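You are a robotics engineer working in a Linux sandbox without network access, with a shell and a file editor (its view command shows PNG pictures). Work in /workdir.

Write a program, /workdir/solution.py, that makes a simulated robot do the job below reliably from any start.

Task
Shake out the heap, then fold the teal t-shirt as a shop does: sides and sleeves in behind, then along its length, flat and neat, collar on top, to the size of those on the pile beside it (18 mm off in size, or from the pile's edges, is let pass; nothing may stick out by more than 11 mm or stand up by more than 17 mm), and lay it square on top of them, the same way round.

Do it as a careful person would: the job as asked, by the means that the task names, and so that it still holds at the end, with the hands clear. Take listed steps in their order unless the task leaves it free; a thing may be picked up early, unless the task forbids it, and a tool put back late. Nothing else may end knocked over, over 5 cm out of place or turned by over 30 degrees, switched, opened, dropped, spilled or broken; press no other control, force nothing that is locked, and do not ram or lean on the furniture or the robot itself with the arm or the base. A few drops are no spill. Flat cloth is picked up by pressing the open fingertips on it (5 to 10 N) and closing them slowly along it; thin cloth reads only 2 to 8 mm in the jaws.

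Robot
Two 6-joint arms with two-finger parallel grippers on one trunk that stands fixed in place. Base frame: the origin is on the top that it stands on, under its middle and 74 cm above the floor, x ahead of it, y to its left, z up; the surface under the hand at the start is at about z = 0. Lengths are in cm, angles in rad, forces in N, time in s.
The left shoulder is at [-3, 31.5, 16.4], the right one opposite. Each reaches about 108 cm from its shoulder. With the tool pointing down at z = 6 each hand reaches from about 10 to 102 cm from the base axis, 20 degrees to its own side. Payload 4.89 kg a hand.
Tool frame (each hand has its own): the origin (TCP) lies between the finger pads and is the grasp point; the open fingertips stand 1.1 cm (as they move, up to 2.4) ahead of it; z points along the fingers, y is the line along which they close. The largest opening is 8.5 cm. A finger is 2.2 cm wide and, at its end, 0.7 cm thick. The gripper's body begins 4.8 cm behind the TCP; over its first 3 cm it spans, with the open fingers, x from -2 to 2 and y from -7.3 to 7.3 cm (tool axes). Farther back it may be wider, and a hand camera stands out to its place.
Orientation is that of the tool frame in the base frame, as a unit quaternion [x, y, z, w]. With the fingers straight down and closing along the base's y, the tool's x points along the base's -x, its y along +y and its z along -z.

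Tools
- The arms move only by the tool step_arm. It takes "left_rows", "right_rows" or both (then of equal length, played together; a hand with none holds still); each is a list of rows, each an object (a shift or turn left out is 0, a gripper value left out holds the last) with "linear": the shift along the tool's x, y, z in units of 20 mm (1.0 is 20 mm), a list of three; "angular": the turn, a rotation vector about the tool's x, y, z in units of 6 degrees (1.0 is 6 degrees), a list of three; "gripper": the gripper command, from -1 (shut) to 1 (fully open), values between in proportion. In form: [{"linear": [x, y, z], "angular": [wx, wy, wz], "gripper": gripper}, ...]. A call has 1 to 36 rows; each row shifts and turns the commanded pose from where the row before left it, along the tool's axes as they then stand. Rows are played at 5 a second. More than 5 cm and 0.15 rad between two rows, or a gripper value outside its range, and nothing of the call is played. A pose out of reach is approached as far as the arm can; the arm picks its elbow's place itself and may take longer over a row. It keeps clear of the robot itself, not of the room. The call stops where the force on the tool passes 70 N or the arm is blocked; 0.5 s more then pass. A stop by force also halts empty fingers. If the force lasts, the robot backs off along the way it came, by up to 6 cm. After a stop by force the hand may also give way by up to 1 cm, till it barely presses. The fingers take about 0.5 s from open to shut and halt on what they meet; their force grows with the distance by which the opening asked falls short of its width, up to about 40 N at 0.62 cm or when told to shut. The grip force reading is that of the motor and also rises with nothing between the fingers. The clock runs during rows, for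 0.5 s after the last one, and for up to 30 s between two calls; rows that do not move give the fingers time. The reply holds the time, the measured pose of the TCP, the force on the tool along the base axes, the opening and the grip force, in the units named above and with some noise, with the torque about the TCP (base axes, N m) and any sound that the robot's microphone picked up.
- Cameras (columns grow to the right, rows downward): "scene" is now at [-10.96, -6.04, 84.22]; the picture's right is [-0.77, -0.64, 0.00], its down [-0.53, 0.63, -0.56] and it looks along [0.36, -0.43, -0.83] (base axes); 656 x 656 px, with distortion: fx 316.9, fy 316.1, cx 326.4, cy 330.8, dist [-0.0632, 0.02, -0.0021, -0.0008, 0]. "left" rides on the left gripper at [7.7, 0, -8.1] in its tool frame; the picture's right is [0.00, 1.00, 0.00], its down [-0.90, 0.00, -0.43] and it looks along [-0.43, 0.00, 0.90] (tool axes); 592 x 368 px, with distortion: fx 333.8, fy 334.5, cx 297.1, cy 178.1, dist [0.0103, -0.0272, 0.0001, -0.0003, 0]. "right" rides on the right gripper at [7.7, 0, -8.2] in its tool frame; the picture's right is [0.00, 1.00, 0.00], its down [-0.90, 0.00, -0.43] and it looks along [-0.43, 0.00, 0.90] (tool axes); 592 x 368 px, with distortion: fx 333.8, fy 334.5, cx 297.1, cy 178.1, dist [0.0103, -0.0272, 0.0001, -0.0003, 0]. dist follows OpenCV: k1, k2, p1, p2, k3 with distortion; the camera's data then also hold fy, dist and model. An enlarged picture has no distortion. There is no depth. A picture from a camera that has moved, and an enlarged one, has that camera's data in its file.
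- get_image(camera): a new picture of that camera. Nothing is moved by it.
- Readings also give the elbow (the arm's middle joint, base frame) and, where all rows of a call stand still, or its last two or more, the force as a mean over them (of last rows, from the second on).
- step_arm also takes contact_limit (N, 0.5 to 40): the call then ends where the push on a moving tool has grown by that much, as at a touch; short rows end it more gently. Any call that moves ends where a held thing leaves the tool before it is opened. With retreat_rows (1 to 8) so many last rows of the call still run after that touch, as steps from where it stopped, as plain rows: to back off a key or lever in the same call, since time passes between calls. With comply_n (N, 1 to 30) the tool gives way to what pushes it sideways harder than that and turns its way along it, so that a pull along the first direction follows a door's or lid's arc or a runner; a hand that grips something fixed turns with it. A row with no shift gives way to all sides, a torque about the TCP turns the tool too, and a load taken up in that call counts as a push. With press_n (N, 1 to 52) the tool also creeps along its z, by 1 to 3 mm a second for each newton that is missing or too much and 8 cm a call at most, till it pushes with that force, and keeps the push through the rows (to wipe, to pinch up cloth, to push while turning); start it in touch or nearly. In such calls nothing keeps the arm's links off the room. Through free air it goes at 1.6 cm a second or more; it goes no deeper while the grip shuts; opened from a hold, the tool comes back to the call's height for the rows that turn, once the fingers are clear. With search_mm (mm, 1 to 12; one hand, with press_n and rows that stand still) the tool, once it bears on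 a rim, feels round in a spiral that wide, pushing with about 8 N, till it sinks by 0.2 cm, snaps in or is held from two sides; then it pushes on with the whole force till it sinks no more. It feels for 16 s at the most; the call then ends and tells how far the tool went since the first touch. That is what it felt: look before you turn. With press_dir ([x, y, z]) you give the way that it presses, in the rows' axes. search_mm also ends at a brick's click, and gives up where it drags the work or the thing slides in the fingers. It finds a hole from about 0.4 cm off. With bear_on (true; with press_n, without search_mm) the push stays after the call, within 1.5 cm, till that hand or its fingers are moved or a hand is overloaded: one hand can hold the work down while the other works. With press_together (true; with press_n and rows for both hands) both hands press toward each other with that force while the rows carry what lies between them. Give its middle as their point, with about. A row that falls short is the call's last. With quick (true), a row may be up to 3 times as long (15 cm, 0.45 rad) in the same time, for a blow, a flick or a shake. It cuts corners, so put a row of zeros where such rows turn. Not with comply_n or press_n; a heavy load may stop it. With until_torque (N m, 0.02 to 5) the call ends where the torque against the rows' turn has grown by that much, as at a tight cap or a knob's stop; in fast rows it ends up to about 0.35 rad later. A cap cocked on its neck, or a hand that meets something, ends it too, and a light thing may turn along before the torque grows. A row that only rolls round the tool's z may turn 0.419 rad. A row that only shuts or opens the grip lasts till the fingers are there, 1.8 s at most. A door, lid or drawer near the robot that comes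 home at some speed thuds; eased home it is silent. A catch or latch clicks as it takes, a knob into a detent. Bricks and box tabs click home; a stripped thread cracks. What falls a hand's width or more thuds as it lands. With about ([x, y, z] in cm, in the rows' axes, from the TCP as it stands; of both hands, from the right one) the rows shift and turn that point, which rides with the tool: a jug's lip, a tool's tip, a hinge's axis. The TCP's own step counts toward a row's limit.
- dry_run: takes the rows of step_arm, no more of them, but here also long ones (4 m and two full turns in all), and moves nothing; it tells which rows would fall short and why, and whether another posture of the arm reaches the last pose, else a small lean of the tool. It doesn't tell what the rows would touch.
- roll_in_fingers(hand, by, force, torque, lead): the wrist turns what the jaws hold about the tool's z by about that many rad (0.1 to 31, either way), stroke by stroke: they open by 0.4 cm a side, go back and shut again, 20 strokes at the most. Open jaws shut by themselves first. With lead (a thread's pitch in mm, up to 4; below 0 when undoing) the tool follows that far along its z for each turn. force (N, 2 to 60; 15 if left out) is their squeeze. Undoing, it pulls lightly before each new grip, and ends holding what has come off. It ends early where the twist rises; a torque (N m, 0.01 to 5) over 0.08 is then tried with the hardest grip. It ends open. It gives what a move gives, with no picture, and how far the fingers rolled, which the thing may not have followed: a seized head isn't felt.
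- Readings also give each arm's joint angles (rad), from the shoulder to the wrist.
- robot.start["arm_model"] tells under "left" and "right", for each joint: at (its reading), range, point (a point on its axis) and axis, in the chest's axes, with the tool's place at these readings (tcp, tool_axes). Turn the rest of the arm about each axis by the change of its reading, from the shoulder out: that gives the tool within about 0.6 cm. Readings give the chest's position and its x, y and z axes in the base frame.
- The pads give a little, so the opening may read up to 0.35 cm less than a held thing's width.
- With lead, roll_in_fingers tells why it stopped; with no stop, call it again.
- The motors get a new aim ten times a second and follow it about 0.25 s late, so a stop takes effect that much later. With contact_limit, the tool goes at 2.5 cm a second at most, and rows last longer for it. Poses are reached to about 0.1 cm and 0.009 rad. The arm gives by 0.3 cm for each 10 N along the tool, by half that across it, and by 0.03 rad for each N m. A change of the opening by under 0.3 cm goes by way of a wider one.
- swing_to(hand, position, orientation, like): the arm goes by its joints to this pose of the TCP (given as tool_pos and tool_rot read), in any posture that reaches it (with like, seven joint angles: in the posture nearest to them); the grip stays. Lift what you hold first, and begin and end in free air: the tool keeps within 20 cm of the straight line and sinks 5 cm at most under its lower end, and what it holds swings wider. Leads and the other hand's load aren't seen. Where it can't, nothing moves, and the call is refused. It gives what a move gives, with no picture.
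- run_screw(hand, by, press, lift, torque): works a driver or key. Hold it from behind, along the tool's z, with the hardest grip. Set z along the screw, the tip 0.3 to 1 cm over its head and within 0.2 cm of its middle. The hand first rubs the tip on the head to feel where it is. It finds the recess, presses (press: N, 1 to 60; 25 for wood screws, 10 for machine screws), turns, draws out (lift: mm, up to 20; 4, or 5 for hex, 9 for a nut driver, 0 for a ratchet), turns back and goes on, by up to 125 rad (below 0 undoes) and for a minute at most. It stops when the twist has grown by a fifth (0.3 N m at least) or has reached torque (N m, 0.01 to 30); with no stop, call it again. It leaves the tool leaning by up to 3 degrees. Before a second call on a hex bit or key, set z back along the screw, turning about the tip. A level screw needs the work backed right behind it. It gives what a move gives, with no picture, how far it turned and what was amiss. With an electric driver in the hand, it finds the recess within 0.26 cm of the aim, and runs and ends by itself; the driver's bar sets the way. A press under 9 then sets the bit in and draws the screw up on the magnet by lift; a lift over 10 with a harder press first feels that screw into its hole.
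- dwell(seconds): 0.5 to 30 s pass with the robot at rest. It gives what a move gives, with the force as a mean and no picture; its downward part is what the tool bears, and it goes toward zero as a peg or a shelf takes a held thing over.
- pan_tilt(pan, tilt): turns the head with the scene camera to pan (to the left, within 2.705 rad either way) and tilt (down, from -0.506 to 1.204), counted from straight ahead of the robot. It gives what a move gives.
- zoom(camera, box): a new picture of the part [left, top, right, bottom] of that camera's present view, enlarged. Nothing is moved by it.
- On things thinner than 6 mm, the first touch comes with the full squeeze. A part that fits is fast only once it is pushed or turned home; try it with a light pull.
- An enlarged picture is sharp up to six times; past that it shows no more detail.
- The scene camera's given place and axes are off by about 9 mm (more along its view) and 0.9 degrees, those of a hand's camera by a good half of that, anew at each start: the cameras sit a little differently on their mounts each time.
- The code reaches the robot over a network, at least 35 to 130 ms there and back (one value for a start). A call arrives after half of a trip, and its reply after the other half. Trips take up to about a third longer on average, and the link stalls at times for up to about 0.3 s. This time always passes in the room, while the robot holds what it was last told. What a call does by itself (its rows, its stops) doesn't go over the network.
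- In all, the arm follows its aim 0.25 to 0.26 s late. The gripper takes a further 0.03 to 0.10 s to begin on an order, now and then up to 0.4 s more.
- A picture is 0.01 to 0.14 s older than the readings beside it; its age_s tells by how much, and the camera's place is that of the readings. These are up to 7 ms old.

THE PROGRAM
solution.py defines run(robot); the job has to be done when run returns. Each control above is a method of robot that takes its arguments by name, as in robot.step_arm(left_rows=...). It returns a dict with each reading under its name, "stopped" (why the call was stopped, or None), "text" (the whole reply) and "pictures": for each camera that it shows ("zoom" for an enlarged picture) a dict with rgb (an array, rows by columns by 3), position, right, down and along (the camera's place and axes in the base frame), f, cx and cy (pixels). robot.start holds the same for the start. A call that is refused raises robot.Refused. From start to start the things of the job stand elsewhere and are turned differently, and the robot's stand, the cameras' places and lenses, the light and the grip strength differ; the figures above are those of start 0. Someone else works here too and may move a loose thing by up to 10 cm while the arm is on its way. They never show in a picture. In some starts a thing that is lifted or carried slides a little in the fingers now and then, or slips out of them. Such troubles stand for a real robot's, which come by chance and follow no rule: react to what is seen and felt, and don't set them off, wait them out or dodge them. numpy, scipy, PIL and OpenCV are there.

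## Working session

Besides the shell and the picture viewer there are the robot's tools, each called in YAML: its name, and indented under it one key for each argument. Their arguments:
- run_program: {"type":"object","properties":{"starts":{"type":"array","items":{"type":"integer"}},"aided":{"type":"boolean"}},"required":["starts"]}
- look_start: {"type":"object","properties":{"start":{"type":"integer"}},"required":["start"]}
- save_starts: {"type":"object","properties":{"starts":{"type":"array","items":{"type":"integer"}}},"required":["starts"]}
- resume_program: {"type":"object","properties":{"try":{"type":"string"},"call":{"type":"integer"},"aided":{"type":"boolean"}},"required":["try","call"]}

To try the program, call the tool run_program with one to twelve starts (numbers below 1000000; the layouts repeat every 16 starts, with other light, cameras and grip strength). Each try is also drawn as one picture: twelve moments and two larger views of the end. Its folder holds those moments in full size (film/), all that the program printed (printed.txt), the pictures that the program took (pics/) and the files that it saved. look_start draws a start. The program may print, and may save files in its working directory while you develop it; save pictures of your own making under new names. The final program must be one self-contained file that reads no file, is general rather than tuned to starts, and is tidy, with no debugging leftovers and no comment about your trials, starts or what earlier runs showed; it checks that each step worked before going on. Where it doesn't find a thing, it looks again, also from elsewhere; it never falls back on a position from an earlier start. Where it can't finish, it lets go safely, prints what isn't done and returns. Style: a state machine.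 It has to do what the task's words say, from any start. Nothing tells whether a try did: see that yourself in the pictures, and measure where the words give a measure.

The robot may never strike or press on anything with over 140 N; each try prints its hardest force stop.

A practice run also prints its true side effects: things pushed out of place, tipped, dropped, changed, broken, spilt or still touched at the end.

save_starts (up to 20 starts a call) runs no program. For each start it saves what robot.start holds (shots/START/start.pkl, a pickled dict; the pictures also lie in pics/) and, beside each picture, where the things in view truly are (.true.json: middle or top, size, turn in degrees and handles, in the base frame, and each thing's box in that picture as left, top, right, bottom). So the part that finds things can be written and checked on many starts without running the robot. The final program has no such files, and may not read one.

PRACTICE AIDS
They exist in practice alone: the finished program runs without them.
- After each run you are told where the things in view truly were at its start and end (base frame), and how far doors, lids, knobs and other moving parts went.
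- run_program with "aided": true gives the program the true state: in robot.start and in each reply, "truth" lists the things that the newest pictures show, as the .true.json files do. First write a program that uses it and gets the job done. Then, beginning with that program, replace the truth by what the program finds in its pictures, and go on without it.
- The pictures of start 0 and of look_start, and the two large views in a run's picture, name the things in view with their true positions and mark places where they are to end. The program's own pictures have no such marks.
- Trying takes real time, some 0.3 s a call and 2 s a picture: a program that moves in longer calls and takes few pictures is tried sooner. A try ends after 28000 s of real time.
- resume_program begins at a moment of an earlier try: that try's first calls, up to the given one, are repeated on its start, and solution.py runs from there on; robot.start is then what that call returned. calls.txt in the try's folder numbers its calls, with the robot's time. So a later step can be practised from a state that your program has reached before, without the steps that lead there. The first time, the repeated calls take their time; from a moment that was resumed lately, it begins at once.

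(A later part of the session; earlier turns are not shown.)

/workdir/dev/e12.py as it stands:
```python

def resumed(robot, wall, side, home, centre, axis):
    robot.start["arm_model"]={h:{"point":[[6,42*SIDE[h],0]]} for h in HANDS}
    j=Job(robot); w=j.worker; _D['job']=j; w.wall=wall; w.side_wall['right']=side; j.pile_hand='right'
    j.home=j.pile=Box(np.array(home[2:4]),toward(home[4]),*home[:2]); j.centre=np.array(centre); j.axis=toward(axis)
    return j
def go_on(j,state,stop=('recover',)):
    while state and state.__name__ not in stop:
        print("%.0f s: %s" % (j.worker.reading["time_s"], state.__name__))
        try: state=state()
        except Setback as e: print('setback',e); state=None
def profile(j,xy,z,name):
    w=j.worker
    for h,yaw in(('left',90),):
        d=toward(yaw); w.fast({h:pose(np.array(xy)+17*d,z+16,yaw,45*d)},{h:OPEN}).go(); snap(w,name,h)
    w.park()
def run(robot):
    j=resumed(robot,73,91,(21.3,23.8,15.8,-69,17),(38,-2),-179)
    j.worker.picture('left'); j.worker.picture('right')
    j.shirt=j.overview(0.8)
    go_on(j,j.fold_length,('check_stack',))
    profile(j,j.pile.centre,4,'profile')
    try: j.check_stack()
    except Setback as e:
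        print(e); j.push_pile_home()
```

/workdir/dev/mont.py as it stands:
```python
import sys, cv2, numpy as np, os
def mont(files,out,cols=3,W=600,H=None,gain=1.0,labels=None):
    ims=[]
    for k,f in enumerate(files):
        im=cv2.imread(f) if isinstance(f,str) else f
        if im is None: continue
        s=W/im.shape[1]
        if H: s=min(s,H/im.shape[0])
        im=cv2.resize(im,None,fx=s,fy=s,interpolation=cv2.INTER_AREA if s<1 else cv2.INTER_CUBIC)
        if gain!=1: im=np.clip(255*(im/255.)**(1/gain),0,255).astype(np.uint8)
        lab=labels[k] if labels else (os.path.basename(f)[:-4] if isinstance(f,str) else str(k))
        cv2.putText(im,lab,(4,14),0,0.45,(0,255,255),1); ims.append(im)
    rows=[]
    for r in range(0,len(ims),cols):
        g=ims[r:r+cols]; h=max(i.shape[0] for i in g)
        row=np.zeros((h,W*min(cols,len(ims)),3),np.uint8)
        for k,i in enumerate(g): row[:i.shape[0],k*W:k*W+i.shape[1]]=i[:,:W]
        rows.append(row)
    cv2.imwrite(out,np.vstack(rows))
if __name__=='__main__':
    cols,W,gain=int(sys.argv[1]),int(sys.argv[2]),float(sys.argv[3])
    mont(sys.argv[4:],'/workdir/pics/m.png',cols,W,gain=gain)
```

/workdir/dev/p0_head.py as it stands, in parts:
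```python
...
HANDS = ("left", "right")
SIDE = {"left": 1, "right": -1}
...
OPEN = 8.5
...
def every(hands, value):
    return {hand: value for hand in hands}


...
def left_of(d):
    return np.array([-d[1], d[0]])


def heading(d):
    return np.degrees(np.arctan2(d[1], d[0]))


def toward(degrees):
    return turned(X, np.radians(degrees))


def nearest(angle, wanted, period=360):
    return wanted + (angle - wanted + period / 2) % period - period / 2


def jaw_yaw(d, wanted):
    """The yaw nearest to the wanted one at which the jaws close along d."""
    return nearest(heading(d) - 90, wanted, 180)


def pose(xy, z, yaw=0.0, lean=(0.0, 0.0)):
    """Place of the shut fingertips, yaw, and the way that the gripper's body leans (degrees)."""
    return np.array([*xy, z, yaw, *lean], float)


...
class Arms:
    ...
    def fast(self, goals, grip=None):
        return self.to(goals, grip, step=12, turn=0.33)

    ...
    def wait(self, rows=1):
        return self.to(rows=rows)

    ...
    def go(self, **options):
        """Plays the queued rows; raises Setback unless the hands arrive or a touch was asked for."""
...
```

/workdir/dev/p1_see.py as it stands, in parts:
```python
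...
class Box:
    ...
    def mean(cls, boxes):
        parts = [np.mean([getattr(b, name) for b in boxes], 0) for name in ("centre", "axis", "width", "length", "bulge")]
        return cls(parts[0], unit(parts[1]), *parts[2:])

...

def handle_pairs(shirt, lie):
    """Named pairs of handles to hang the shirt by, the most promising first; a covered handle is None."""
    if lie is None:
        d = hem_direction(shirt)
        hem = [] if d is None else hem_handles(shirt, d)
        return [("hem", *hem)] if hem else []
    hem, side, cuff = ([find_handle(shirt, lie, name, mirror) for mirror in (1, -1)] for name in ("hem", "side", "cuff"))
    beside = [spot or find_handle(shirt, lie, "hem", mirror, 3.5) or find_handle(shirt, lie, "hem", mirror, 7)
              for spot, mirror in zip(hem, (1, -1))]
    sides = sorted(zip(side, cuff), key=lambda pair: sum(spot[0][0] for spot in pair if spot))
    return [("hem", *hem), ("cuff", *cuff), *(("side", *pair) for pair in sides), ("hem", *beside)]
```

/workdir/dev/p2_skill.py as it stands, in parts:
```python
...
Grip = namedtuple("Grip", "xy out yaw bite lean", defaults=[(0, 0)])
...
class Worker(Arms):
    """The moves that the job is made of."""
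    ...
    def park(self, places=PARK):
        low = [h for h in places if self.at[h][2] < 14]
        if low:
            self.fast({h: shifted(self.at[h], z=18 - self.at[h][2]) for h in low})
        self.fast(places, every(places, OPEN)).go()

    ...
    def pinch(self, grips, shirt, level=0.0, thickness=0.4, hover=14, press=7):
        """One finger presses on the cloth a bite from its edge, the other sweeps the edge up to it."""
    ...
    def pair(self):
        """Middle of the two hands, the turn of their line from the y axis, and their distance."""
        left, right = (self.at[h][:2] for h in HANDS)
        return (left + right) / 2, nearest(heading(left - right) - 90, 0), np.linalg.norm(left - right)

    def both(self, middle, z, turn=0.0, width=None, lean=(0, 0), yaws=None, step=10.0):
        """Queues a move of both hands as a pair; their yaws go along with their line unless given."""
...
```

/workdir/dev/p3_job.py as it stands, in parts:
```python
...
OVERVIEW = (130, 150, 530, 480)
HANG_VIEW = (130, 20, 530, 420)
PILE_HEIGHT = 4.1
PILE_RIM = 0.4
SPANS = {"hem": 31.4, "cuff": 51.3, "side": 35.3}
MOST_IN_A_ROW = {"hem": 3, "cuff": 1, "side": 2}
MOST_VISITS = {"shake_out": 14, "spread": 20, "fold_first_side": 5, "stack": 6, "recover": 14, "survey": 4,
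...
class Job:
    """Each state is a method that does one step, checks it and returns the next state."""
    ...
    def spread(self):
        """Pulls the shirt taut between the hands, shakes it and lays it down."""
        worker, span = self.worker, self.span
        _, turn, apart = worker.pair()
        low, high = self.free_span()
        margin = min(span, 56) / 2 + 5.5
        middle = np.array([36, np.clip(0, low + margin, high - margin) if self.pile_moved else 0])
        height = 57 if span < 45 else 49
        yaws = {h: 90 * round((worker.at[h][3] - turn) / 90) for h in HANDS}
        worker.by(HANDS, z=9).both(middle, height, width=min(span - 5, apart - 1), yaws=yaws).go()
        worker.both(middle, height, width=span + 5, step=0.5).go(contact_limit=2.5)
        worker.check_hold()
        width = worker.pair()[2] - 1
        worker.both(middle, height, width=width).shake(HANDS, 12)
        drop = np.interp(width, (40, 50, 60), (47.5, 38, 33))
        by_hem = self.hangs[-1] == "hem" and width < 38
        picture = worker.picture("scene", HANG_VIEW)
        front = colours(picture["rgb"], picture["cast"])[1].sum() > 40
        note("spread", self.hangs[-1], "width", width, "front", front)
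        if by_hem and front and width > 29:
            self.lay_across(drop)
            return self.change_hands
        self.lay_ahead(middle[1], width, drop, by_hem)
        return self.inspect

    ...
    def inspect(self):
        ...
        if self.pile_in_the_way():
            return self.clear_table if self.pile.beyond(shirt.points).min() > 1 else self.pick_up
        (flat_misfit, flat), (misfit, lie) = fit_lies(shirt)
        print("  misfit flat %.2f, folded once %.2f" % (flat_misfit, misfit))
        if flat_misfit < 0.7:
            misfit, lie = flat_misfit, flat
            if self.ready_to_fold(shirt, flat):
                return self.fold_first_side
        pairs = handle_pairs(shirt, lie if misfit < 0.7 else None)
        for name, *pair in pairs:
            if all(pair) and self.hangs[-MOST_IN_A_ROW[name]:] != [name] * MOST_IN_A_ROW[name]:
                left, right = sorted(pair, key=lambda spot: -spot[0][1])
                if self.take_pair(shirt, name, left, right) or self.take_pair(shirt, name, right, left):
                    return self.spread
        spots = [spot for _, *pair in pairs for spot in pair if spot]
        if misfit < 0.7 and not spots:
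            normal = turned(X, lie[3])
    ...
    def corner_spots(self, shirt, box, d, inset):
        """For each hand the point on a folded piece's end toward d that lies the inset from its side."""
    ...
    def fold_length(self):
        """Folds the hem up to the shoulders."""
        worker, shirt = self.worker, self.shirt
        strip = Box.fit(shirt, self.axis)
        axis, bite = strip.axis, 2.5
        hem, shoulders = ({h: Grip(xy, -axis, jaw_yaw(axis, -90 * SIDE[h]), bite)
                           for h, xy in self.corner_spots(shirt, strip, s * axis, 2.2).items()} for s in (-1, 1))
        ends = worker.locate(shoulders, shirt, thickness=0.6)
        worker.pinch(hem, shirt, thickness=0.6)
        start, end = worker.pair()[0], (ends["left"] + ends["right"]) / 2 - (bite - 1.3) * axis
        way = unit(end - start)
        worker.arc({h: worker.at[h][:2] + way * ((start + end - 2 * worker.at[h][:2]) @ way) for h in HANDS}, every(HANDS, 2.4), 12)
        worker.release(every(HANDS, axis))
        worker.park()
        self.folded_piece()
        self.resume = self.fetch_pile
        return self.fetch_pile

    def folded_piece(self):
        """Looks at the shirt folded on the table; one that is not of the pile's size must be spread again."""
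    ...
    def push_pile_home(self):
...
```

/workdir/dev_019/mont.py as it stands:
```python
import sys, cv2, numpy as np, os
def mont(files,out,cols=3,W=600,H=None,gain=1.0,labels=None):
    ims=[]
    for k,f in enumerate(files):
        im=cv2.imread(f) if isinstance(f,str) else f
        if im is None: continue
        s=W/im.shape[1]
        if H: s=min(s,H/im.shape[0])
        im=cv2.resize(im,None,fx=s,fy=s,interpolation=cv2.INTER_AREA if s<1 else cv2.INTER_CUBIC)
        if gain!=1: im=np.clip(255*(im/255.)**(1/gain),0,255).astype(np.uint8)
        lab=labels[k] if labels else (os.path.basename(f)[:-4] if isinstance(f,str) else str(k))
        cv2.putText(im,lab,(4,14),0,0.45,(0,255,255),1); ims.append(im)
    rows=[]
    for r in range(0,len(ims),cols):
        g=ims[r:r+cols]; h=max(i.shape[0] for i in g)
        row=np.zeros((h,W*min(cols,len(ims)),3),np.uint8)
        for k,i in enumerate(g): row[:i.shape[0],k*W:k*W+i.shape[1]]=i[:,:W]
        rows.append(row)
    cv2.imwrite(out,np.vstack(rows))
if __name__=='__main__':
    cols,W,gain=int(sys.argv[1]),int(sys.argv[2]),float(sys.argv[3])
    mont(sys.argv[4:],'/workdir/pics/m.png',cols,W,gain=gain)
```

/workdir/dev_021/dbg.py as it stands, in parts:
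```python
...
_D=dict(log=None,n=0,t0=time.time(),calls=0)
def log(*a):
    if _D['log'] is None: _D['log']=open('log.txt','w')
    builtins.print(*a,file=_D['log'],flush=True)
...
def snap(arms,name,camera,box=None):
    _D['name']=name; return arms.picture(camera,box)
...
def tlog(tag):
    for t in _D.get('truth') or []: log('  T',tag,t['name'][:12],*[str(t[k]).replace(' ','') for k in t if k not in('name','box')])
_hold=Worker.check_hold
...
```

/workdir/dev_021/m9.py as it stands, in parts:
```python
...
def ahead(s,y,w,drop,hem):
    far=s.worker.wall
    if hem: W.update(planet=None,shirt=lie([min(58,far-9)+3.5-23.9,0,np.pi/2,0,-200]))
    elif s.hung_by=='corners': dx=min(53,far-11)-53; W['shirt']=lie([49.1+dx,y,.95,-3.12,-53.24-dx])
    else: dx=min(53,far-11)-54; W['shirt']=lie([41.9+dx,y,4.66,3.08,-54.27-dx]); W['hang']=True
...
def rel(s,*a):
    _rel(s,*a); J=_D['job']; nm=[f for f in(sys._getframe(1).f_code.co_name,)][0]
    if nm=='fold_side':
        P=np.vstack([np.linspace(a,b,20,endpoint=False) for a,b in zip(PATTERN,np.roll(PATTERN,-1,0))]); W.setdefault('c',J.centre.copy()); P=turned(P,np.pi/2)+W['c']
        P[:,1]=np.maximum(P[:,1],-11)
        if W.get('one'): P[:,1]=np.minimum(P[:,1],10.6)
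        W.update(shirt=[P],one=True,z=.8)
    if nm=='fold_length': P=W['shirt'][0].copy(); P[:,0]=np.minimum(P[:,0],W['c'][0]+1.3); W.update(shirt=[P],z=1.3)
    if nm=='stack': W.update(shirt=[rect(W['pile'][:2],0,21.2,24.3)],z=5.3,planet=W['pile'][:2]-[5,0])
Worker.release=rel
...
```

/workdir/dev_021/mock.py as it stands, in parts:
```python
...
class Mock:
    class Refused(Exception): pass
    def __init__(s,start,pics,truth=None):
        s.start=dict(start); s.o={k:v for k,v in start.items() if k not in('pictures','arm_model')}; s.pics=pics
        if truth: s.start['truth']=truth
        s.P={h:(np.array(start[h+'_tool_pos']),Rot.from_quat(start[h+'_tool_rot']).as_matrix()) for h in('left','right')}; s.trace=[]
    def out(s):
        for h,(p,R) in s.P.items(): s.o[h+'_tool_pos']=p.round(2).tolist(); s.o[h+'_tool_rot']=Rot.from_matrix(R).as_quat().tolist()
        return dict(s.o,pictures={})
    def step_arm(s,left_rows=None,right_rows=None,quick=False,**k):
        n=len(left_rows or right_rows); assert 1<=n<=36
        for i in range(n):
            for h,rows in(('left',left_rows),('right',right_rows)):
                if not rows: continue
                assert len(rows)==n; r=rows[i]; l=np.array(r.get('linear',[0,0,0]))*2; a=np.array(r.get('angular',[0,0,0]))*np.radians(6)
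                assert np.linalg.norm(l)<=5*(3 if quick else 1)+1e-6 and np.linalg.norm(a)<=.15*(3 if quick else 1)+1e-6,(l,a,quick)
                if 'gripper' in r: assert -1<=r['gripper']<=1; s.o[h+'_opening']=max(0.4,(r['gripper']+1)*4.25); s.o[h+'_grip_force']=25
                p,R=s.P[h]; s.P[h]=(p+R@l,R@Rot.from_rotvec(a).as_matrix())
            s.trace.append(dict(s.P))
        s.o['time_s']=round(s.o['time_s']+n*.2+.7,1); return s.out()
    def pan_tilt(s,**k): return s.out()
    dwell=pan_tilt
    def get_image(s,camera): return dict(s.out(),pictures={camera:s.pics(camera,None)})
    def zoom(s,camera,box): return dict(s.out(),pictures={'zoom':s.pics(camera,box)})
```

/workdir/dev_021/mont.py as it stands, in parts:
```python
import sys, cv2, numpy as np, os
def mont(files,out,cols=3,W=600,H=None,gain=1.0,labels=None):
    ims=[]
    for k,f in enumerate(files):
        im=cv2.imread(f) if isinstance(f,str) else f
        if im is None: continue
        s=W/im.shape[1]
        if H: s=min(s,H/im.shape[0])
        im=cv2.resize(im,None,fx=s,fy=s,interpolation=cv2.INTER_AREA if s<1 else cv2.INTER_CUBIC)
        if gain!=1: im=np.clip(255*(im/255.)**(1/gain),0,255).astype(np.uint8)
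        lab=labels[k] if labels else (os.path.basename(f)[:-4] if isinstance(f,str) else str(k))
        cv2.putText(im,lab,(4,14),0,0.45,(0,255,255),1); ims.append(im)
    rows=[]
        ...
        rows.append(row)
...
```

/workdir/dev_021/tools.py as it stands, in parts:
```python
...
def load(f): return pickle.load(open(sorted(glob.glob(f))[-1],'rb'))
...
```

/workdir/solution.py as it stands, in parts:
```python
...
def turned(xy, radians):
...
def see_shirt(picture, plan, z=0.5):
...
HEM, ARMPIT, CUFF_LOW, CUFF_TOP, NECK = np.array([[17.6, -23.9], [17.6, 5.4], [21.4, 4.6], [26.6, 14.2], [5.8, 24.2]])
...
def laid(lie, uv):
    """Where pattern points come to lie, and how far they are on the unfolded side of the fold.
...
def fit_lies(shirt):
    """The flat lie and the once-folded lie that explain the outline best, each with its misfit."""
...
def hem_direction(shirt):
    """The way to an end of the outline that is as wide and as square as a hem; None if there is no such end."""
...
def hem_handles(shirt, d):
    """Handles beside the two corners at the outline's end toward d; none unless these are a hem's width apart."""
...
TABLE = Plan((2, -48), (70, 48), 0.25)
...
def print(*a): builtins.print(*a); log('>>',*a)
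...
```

```bash
cd /workdir; python3 - <<'E'
import sys; sys.path.insert(0,'dev'); from sub import *
sub('mock.py',"    dwell=pan_tilt\n","    dwell=pan_tilt\n    def dry_run(s,**k): return dict(text='all rows can be reached',stopped=None)\n")
sub('m9.py',"s.hung_by=='corners'","s.hangs[-1]=='corners'")
E
cat dev/build.sh; dev/build.sh; for c in a b c d; do (python3 dev/m9.py $c > /tmp/m9$c.txt 2>&1 &) ; done; sleep 100; for c in a b c d; do echo == $c; grep 'XX\|setback\|one\|Error' /tmp/m9$c.txt; done; cat dev/t6.py; grep -h -i 'dry' -A2 runs/*/log.txt | head
```

```text
#!/bin/bash
cd /workdir; cat dev/p0_head.py dev/p1_see.py dev/p2_skill.py dev/p3_job.py dev/dbg.py "$@" > solution.py; python3 -m py_compile solution.py && wc -l solution.py
1449 solution.py
== a
>> Done: the folded shirt lies on the pile, and the pile is in its place.
== b
XX survey right side -8.6 [ 44. -49.  39.]
XX lay_ahead left rad -0.9 [16. 28. 43.]
XX inspect right side -0.3 [ 15. -11.   4.]
XX inspect right side -0.2 [ 15. -11.   3.]
XX spread right side -0.0 [ 17. -11.   5.]
XX fold_second_side right side -0.1 [ 20. -13.   5.]
XX fold_length right side -0.5 [11. -9.  5.]
XX fold_length right side -0.5 [10. -9.  5.]
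>> Done: the folded shirt lies on the pile, and the pile is in its place.
== c
>> Done: the folded shirt lies on the pile, and the pile is in its place.
== d
>> Done: the folded shirt lies on the pile, and the pile is in its place.
import sys,glob,pickle,os; sys.path.insert(0,'/workdir'); sys.path.insert(0,'/workdir/dev'); os.chdir('/tmp')
from solution import *
from mont import mont
ims=[];lab=[]
for q in sys.argv[2:]:
    f=glob.glob('/workdir/runs/%s_start%s_*.pkl'%tuple(q.split(':')))[0]
    p=pickle.load(open(f,'rb')); sh=see_shirt(p,TABLE); im=np.ascontiguousarray(TABLE.view(p,0.5)[::-1,::-1,::-1])
    px=lambda xy:(int((48-xy[1])/.25),int((70-xy[0])/.25))
    if 'overview' in f: pairs=[('across',*hem_handles(sh,-Y))]; m=0
    else:
        (fm,flat),(m,lie)=fit_lies(sh)
        if fm<.7: m,lie=fm,flat
        pairs=handle_pairs(sh,lie if m<.7 else None)
    ok=[x for x in pairs if all(x[1:])]
    for k,(n,*pair) in list(enumerate(ok[:2]))[::-1]:
        for xy,o in pair: cv2.arrowedLine(im,px(xy),px(xy+4*o),[(0,0,255),(255,0,0)][k],2)
    ims.append(im[10:,50:-50]); lab.append('%s %.2f %s'%(q[4:],m,' '.join(x[0] for x in ok)))
mont(ims,'/workdir/pics/%s.png'%sys.argv[1],6,290,labels=lab)
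```

```bash
cd /workdir; grep -rh -i 'fall short\|falls short\|would' runs/*/printed.txt runs/*/log.txt 2>/dev/null | cut -c1-260 | sort | uniq -c | sort -rn | head -8; cat dev/t5.py | head -30
```

```text
      2 right (2, -22) (0, 0) 8 rows: right hand would fall short: row 7, 8 (row 7: the arm would meet the robot's body; short by 5.0 cm and 0.0 rad; another posture of the arm reaches the last pose)
      2 right (-4, -22) (0, 0) 9 rows: right hand would fall short: row 9 (row 9: the arm would meet the robot's body; short by 3.3 cm and 0.0 rad; no clear posture reaches the last pose from here; it does with the tool turned by [-0.262, 0.0, 0.0] rad about the base 
      2 left (2, -22) (45, 0) 14 rows: left hand would fall short: row 9, 11, 12, 13, 14 (row 9: the arm would meet the other arm; short by 0.7 cm and 0.035 rad; no clear posture reaches the last pose from here; it does with the tool turned by [-0.262, 0.367, 0.262] r
      2 left (-4, -22) (45, 0) 14 rows: left hand would fall short: row 9, 11, 12, 13, 14 (row 9: the arm would meet the other arm; short by 0.7 cm and 0.035 rad; no clear posture reaches the last pose from here; it does with the tool turned by [-0.262, 0.367, 0.262] 
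      2 left (-4, -22) (30, 0) 14 rows: left hand would fall short: row 11, 12, 13, 14 (row 11: the arm would meet the other arm; short by 9.3 cm and 0.0 rad; no clear posture reaches the last pose from here)
      2 left (-4, -22) (15, 0) 13 rows: left hand would fall short: row 10, 11, 12, 13 (row 10: the arm would meet the other arm; short by 9.8 cm and 0.0 rad; no clear posture reaches the last pose from here)
      2 left (-16, -22) (45, 0) 15 rows: left hand would fall short: row 9, 11, 12, 13, 14, 15 (row 9: the arm would meet the other arm; short by 0.7 cm and 0.035 rad; no clear posture reaches the last pose from here; it does with the tool turned by [0.0, -0.524, 0.0]
      2 left (-16, -22) (30, 0) 15 rows: left hand would fall short: row 11, 12, 13, 14, 15 (row 11: the arm would meet the other arm; short by 10.2 cm and 0.0 rad; no clear posture reaches the last pose from here; it does with the tool turned by [0.0, -0.262, 0.0] ra
import sys,glob,pickle,os; sys.path.insert(0,'/workdir'); os.chdir('/tmp')
from solution import *
for f in sorted(glob.glob('/workdir/runs/02[01]_*/*_inspect_s.pkl')):
    p=pickle.load(open(f,'rb')); sh=see_shirt(p,TABLE)
    if sh is None or sh.area<1450: continue
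    (fm,flat),_=fit_lies(sh)
    if fm>1.2: continue
    c,a=body_frame(sh,flat)
    if a[0]>-0.9: continue
    outs=[s*left_of(a) for s in(1,-1)]
    def ext(d,o):
        try: return (sh.reach(c,d,o)-c)@d
        except Setback: return 0
    r=lambda v:' '.join('%.1f'%x for x in v)
    builtins.print(f[14:17],f[23:29],'%.2f'%fm,'A%.0f'%sh.area,*['| s '+r([ext(o,v*a) for v in(-20,-12,-4,1)])+' sh '+r([ext(a,u*o) for u in(8.3,12,16,19)])+' sl %.1f'%((sh.outline-c)@o).max() for o in outs],'| hem',r([ext(-a,u*outs[0]) for u in(14,0,-14)]),'neck %.1f'%ext(a,0*a))
```

```bash
cd /workdir; cat > /tmp/t7.py <<'E'
import sys,glob,pickle,os; sys.path.insert(0,'/workdir'); os.chdir('/tmp')
from solution import *
for q in '42/019 39/020 43/024 32/043 36/053 32/047 42/025 42/030 43/048 43/015'.split():
    f=glob.glob('/workdir/runs/021_start%s_*.pkl'%q)[0]
    p=pickle.load(open(f,'rb')); sh=see_shirt(p,TABLE)
    (fm,flat),(m,lie)=fit_lies(sh); d=hem_direction(sh)
    L=flat if fm<.7 else lie
    hc,dep=laid(L,np.array([HEM,HEM*(-1,1)]))
    builtins.print(q,'%.2f %.2f'%(fm,m),'A%.0f'%sh.area,'d',d,'flat-axis',-turned(Y,flat[2]),'hemc',hc.ravel(),dep,[x[0] for x in hem_handles(sh,d)] if d is not None else None)
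E
python3 /tmp/t7.py; python3 dev/t6.py hp 021:42/019 021:39/020 021:43/024 021:32/043 021:36/053 021:32/047 021:42/025 021:42/030 021:43/048 021:43/015
```

```text
42/019 1.04 0.62 A1538 d [ 0.1  -0.99] flat-axis [ 0.19 -0.98] hemc [ 58.71 -18.92  23.52 -18.07] [-1.68 -5.08] [array([ 54.45, -20.53]), array([ 28.35, -23.09])]
39/020 0.77 0.41 A1572 d [0.17 0.98] flat-axis [0.24 0.97] hemc [25.63 23.98 60.5  19.21] [-3.5  -2.12] [array([28.6 , 25.81]), array([57.23, 21.18])]
43/024 0.96 0.44 A1544 d [1.   0.03] flat-axis [1.   0.04] hemc [ 53.48  16.35  52.1  -18.83] [-2.41 -4.12] [array([55.76, 12.19]), array([ 56.58, -16.77])]
32/043 1.11 0.21 A1504 d None flat-axis [ 1.   -0.04] hemc [58.06 15.37 55.13 -6.55] [28.04 -6.69] None
36/053 0.91 0.34 A1538 d [1. 0.] flat-axis [1.   0.03] hemc [ 60.75  17.5   65.52 -16.35] [34.59 -0.51] [array([62.26, 15.3 ]), array([ 62.54, -15.  ])]
32/047 2.23 0.77 A1293 d None flat-axis [ 0.31 -0.95] hemc [ 29.68 -23.36  18.82  10.13] [27.76 37.09] None
42/025 3.45 0.23 A944 d None flat-axis [0.69 0.72] hemc [ 55.55 -24.89  28.4   -2.48] [ 3.5  29.35] None
42/030 3.28 0.23 A950 d None flat-axis [0.71 0.7 ] hemc [ 30.61  -0.66  57.6  -23.25] [-28.25  -1.72] None
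43/048 3.37 0.20 A940 d None flat-axis [ 0.62 -0.78] hemc [41.02 21.33 40.56 19.38] [ 17.42 -17.72] None
43/015 3.71 0.41 A904 d None flat-axis [ 0.73 -0.68] hemc [ 29.13  -4.57  57.92 -24.81] [-28.64  -1.08] None
```

View /workdir/pics/hp.png

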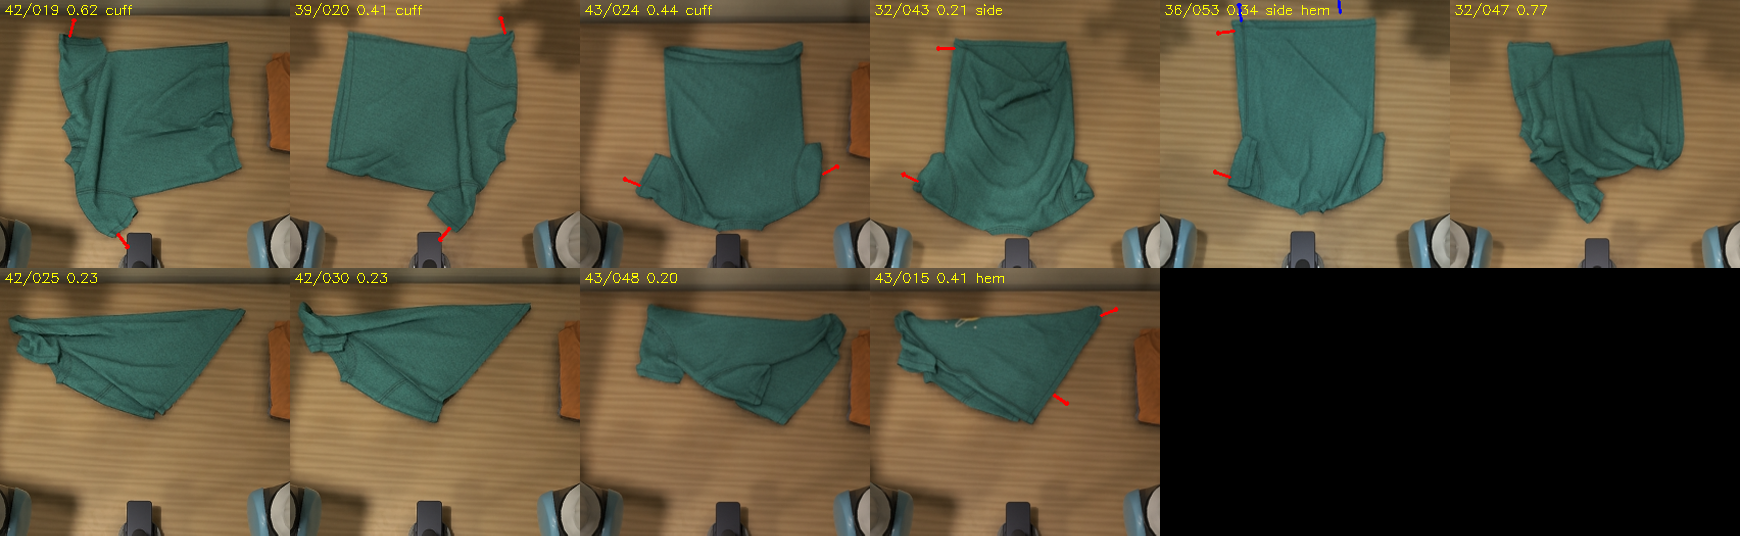

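```bash
cd /workdir; sed -n '/def stack(self)/,/def check_stack/p' dev_021/p3_job.py; grep -n 'def profile' -A14 dev/e12.py; grep -h 'stack<\|pinch<stack\|release<stack' runs/021_start3[59]/log.txt | cut -c1-170 | head -20; grep -h '  T ' runs/021_start35/log.txt | tail -3 | cut -c1-250
```

```text
    def stack(self):
        """Lifts the folded shirt by its open end and turns it over onto the pile, collar up."""
        worker, pile = self.worker, self.pile
        piece = self.folded_piece()
        axis = piece.axis
        spots = self.corner_spots(self.shirt, piece, axis, 2.4)
        tips = (self.shirt.outline @ axis).max()
        grips = {h: Grip(spots[h], axis, jaw_yaw(axis, -90 * SIDE[h]), np.clip(4.8 + spots[h] @ axis - tips, 3.4, 5),
                         10 * axis + 5 * SIDE[h] * Y) for h in HANDS}
        worker.pinch(grips, self.shirt, thickness=1.0, press=16)
        self.resume = self.inspect
        middle, turn, _ = worker.pair()
        held = np.mean([g.xy - g.bite * axis for g in grips.values()], 0) - piece.centre
        drop = held @ axis + piece.length / 2
        worker.both(middle - 0.35 * drop * axis, 0.6 * drop, turn, step=2.8)
        worker.both(middle - 0.8 * drop * axis, drop + 8, turn, step=4.5)
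        turn += nearest(heading(pile.axis) - heading(-axis), 0)
        goal = pile.centre + pile.axis * (held @ axis) - left_of(pile.axis) * (held @ left_of(axis))
        start = goal - pile.axis * (drop + 0.8)
        lean = np.array([25, -8 * SIDE[self.pile_hand]])
        worker.both(start, drop + 8, turn, lean=lean, step=4.5).wait(2).go()
        worker.check_hold()
        worker.both(start, drop + PILE_HEIGHT, turn, lean=lean, step=4.5)
        for s in np.linspace(0, 1, 9)[1:]:
            worker.both(start + (goal - start) * s, PILE_HEIGHT + 2 + (drop - 2) * (1 - s ** 1.5), turn,
                        lean=lean * (1 - 0.8 * s, 1), step=8)
        worker.release(every(HANDS, pile.axis))
        worker.park()
        return self.check_stack

    def check_stack(self):
12:def profile(j,xy,z,name):
13-    w=j.worker
14-    for h,yaw in(('left',90),):
15-        d=toward(yaw); w.fast({h:pose(np.array(xy)+17*d,z+16,yaw,45*d)},{h:OPEN}).go(); snap(w,name,h)
16-    w.park()
17-def run(robot):
18-    j=resumed(robot,73,91,(21.3,23.8,15.8,-69,17),(38,-2),-179)
19-    j.worker.picture('left'); j.worker.picture('right')
20-    j.shirt=j.overview(0.8)
21-    go_on(j,j.fold_length,('check_stack',))
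22-    profile(j,j.pile.centre,4,'profile')
23-    try: j.check_stack()
24-    except Setback as e:
25-        print(e); j.push_pile_home()
#180 pinch<stack t 294.7 r2951 | 14.1 7.1 1.1 F 0.3 0.6 0.1 o4.84 g0 | 17.1 -12.1 0.9 F -0.6 -0.7 -0.1 o4.37 g0
#181 pinch<stack t 296.4 r2983 | 14.6 6.8 0.4 F -0.3 2.2 7.5 o0.33 g23 | 17.5 -12.0 0.3 F 0.5 1.5 3.8 o0.25 g23
#183 stack<run t 301.0 r3060 | 25.2 -15.4 27.8 F 0.0 0.3 -0.8 o0.33 g23 | 26.6 -34.7 28.0 F -0.5 0.5 -1.1 o0.19 g23
#185 release<stack t 303.5 r3105 | 45.2 -15.7 5.9 F 0.2 -0.4 0.1 o0.33 g23 | 45.9 -34.8 5.6 F -0.3 0.7 -0.1 o0.25 g22
#187 release<stack t 305.9 r3134 | 50.4 -16.2 13.9 F -0.8 0.1 -0.3 o3.02 g0 | 51.5 -35.2 13.6 F 0.3 0.1 -0.7 o3.01 g0
#173 pinch<stack t 286.6 r2830 | 14.3 4.4 0.9 F -0.4 0.9 0.4 o4.45 g0 | 16.4 -12.2 1.1 F -0.3 -0.5 0.1 o4.44 g0
#174 pinch<stack t 289.1 r2869 | 16.5 4.3 0.4 F -1.8 -0.9 15.5 o0.34 g44 | 18.6 -11.9 0.4 F -3.1 1.5 12.4 o0.34 g44
#176 stack<run t 293.9 r2946 | 24.0 -18.8 27.4 F 0.5 -0.8 -0.4 o0.29 g43 | 24.8 -35.3 27.5 F 0.0 -0.2 -1.0 o0.34 g44
#178 release<stack t 296.7 r3008 | 44.6 -19.0 6.2 F -0.3 -0.6 1.0 o0.29 g44 | 45.1 -35.7 6.1 F -0.7 0.9 -0.3 o0.34 g44
#180 release<stack t 299.1 r3047 | 49.7 -19.3 14.1 F 0.2 -0.9 0.5 o3.0 g0 | 50.3 -36.0 14.2 F -0.9 0.0 0.0 o3.03 g0
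  T measure teal t-shirt [31.9,-28.0,5.8] [[47.1,-15.0,5.4],[22.9,-22.4,6.0],[26.0,-38.1,0.8],[45.6,-35.3,5.0]] 10.7
  T measure folded orang [38.4,-25.5,3.1] [21.5,24.4,2.1] -92.0 0 [2.1,4.1]
  T measure folded grey  [39.1,-26.5,1.0] [21.5,24.4,2.1] -94.0 0 [-0.2,2.2]
```

```bash
cd /workdir; python3 - <<'E'
import sys; sys.path.insert(0,'dev'); from sub import *
sub('1','''def handle_pairs(shirt, lie):
    """Named pairs of handles to hang the shirt by, the most promising first; a covered handle is None."""
    if lie is None:
        d = hem_direction(shirt)
        hem = [] if d is None else hem_handles(shirt, d)
        return [("hem", *hem)] if hem else []
''','''def handle_pairs(shirt, lie, rough_lie):
    """Named pairs of handles to hang the shirt by, the most promising first; a covered handle is None."""
    if rough_lie is not None:
        d = -turned(Y, rough_lie[2])
    else:
        d = hem_direction(shirt) if lie is None else None
    end = [] if d is None else hem_handles(shirt, d)
    if lie is None:
        return [("hem", *end)] if end else []
''')
sub('1','''return [("hem", *hem), ("cuff", *cuff),''','''return [("hem", *hem), ("end", *(end or [None])), ("cuff", *cuff),''')
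sub('3','''handle_pairs(shirt, lie if misfit < 0.7 else None)''','''handle_pairs(shirt, lie if misfit < 0.7 else None, flat if flat_misfit < 1.25 else None)''')
sub('3','''SPANS = {"hem": 31.4,''','''SPANS = {"hem": 31.4, "end": 31.4,''')
sub('3','''{"hem": 3, "cuff"''','''{"hem": 3, "end": 1, "cuff"''')
sub('3','''self.hangs[-1] == "hem" and width''','''self.hangs[-1] in ("hem", "end") and width''')
sub('t6.py','handle_pairs(sh,lie if m<.7 else None)','handle_pairs(sh,lie if m<.7 else None,flat if fm<1.25 else None)')
sub('3','''- (bite - 1.3) * axis
''','''- (bite - HEM_OVER) * axis
''')
sub('3','''PILE_RIM = 0.4
''','''PILE_RIM = 0.4
HEM_OVER = 1.3
''')
E
cat > dev/e13.py <<'E'

# ---- experiment: two ways of stacking
_D['cap']=330
def profile(j,xy,z,name):
    w=j.worker; h='left'; d=toward(90)
    w.fast({h:pose(np.array(xy)+17*d,z+16,90,45*d)},{h:OPEN}).go(); snap(w,name,h); w.park()
def stack_open(self):
    worker, pile = self.worker, self.pile
    piece = self.folded_piece()
    axis = piece.axis
    spots = self.corner_spots(self.shirt, piece, axis, 3.3)
    grips = {h: Grip(spots[h], axis, jaw_yaw(axis, -90 * SIDE[h]), 4.2, 10 * axis + 7 * SIDE[h] * Y) for h in HANDS}
    worker.pinch(grips, self.shirt, thickness=1.0, press=10)
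    self.resume = self.inspect
    middle, turn, _ = worker.pair()
    held = np.mean([g.xy - g.bite * axis for g in grips.values()], 0) - piece.centre
    drop = held @ axis + piece.length / 2
    worker.both(middle - 0.35 * drop * axis, 0.6 * drop, turn, step=2.8)
    worker.both(middle - 0.8 * drop * axis, drop + 8, turn, step=4.5)
    turn += nearest(heading(pile.axis) - heading(-axis), 0)
    goal = pile.centre + pile.axis * (held @ axis) - left_of(pile.axis) * (held @ left_of(axis))
    start = goal - pile.axis * (drop + 0.8)
    lean = np.array([25, -8 * SIDE[self.pile_hand]])
    worker.both(start, drop + 8, turn, lean=lean, step=4.5).wait(2).go()
    snap(worker,'stack_hang','scene',HANG_VIEW)
    _hold(worker)
    worker.both(start, drop + PILE_HEIGHT, turn, lean=lean, step=4.5)
    for s in np.linspace(0, 1, 9)[1:]:
        worker.both(start + (goal - start) * s, PILE_HEIGHT + 2 + (drop - 2) * (1 - s ** 1.5), turn,
                    lean=lean * (1 - 0.8 * s, 1), step=8)
    worker.release(every(HANDS, pile.axis))
    worker.park()
    return self.check_stack
stack_open.__name__='stack'
_init=Job.__init__
def _i(s,robot):
    global HEM_OVER
    _init(s,robot)
    if int(robot.start['pictures']['scene']['rgb'].sum())%3==0: Job.stack=stack_open; HEM_OVER=0.0; log('>> variant A')
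    else: log('>> variant H')
Job.__init__=_i
_cs=Job.check_stack
def check_stack(s):
    profile(s,s.pile.centre,4,'profile')
    try: return _cs(s)
    except Setback as e:
        if s.stacked: raise
        print('  failed check:',e); s.stacked,s.resume=True,s.return_pile; s.push_pile_home(); return s.finish
Job.check_stack=check_stack
_rel0=Worker.release
def release(s,*a):
    _rel0(s,*a)
    if sys._getframe(1).f_code.co_name=='lay_across': snap(s,'lifted','scene',OVERVIEW)
Worker.release=release
_fin=Job.finish
def finish(s):
    snap(s.worker,'end',s.pile_hand); tlog('end'); return _fin(s)
Job.finish=finish
E
dev/build.sh dev/e13.py; python3 dev/t6.py hp 021:42/019 021:39/020 021:43/024 021:32/043 021:36/053 021:32/047; sed -i "s/if nm=='stack'/if nm.startswith('stack')/" dev/m9.py; python3 dev/m9.py a | grep 'XX\|setback\|one\|Error\|variant'
```

```text
1511 solution.py
>> variant H
>> Done: the folded shirt lies on the pile, and the pile is in its place.
```

View /workdir/pics/hp.png

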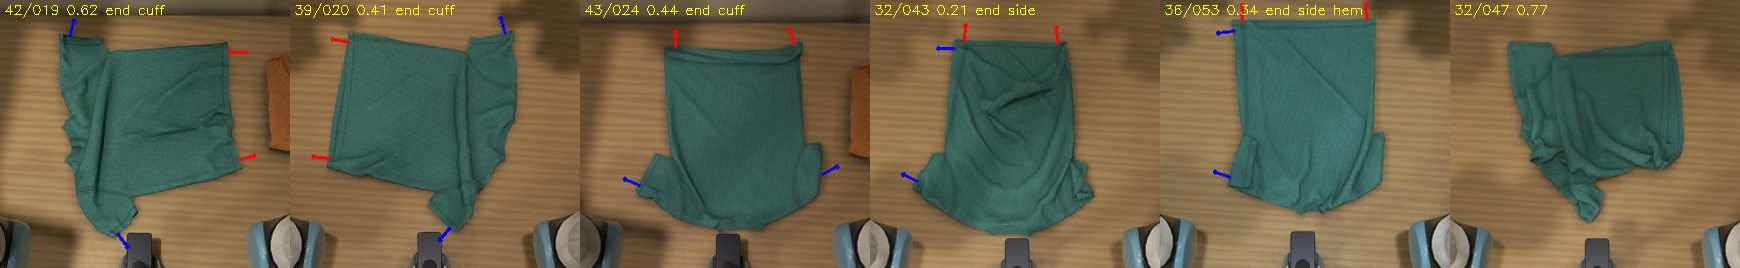

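```bash
cd /workdir; sed -i 's/HEM_OVER=0.0/HEM_OVER=-0.3/' dev/e13.py; sed 's/%3==0/%1==0/' dev/e13.py > /tmp/e13a.py; dev/build.sh /tmp/e13a.py; python3 dev/m9.py b | grep 'XX st\|setback\|one\|Error\|variant'; dev/build.sh dev/e13.py; cp -r dev dev_023
```

```text
1511 solution.py
>> variant A
>> Done: the folded shirt lies on the pile, and the pile is in its place.
1511 solution.py
```

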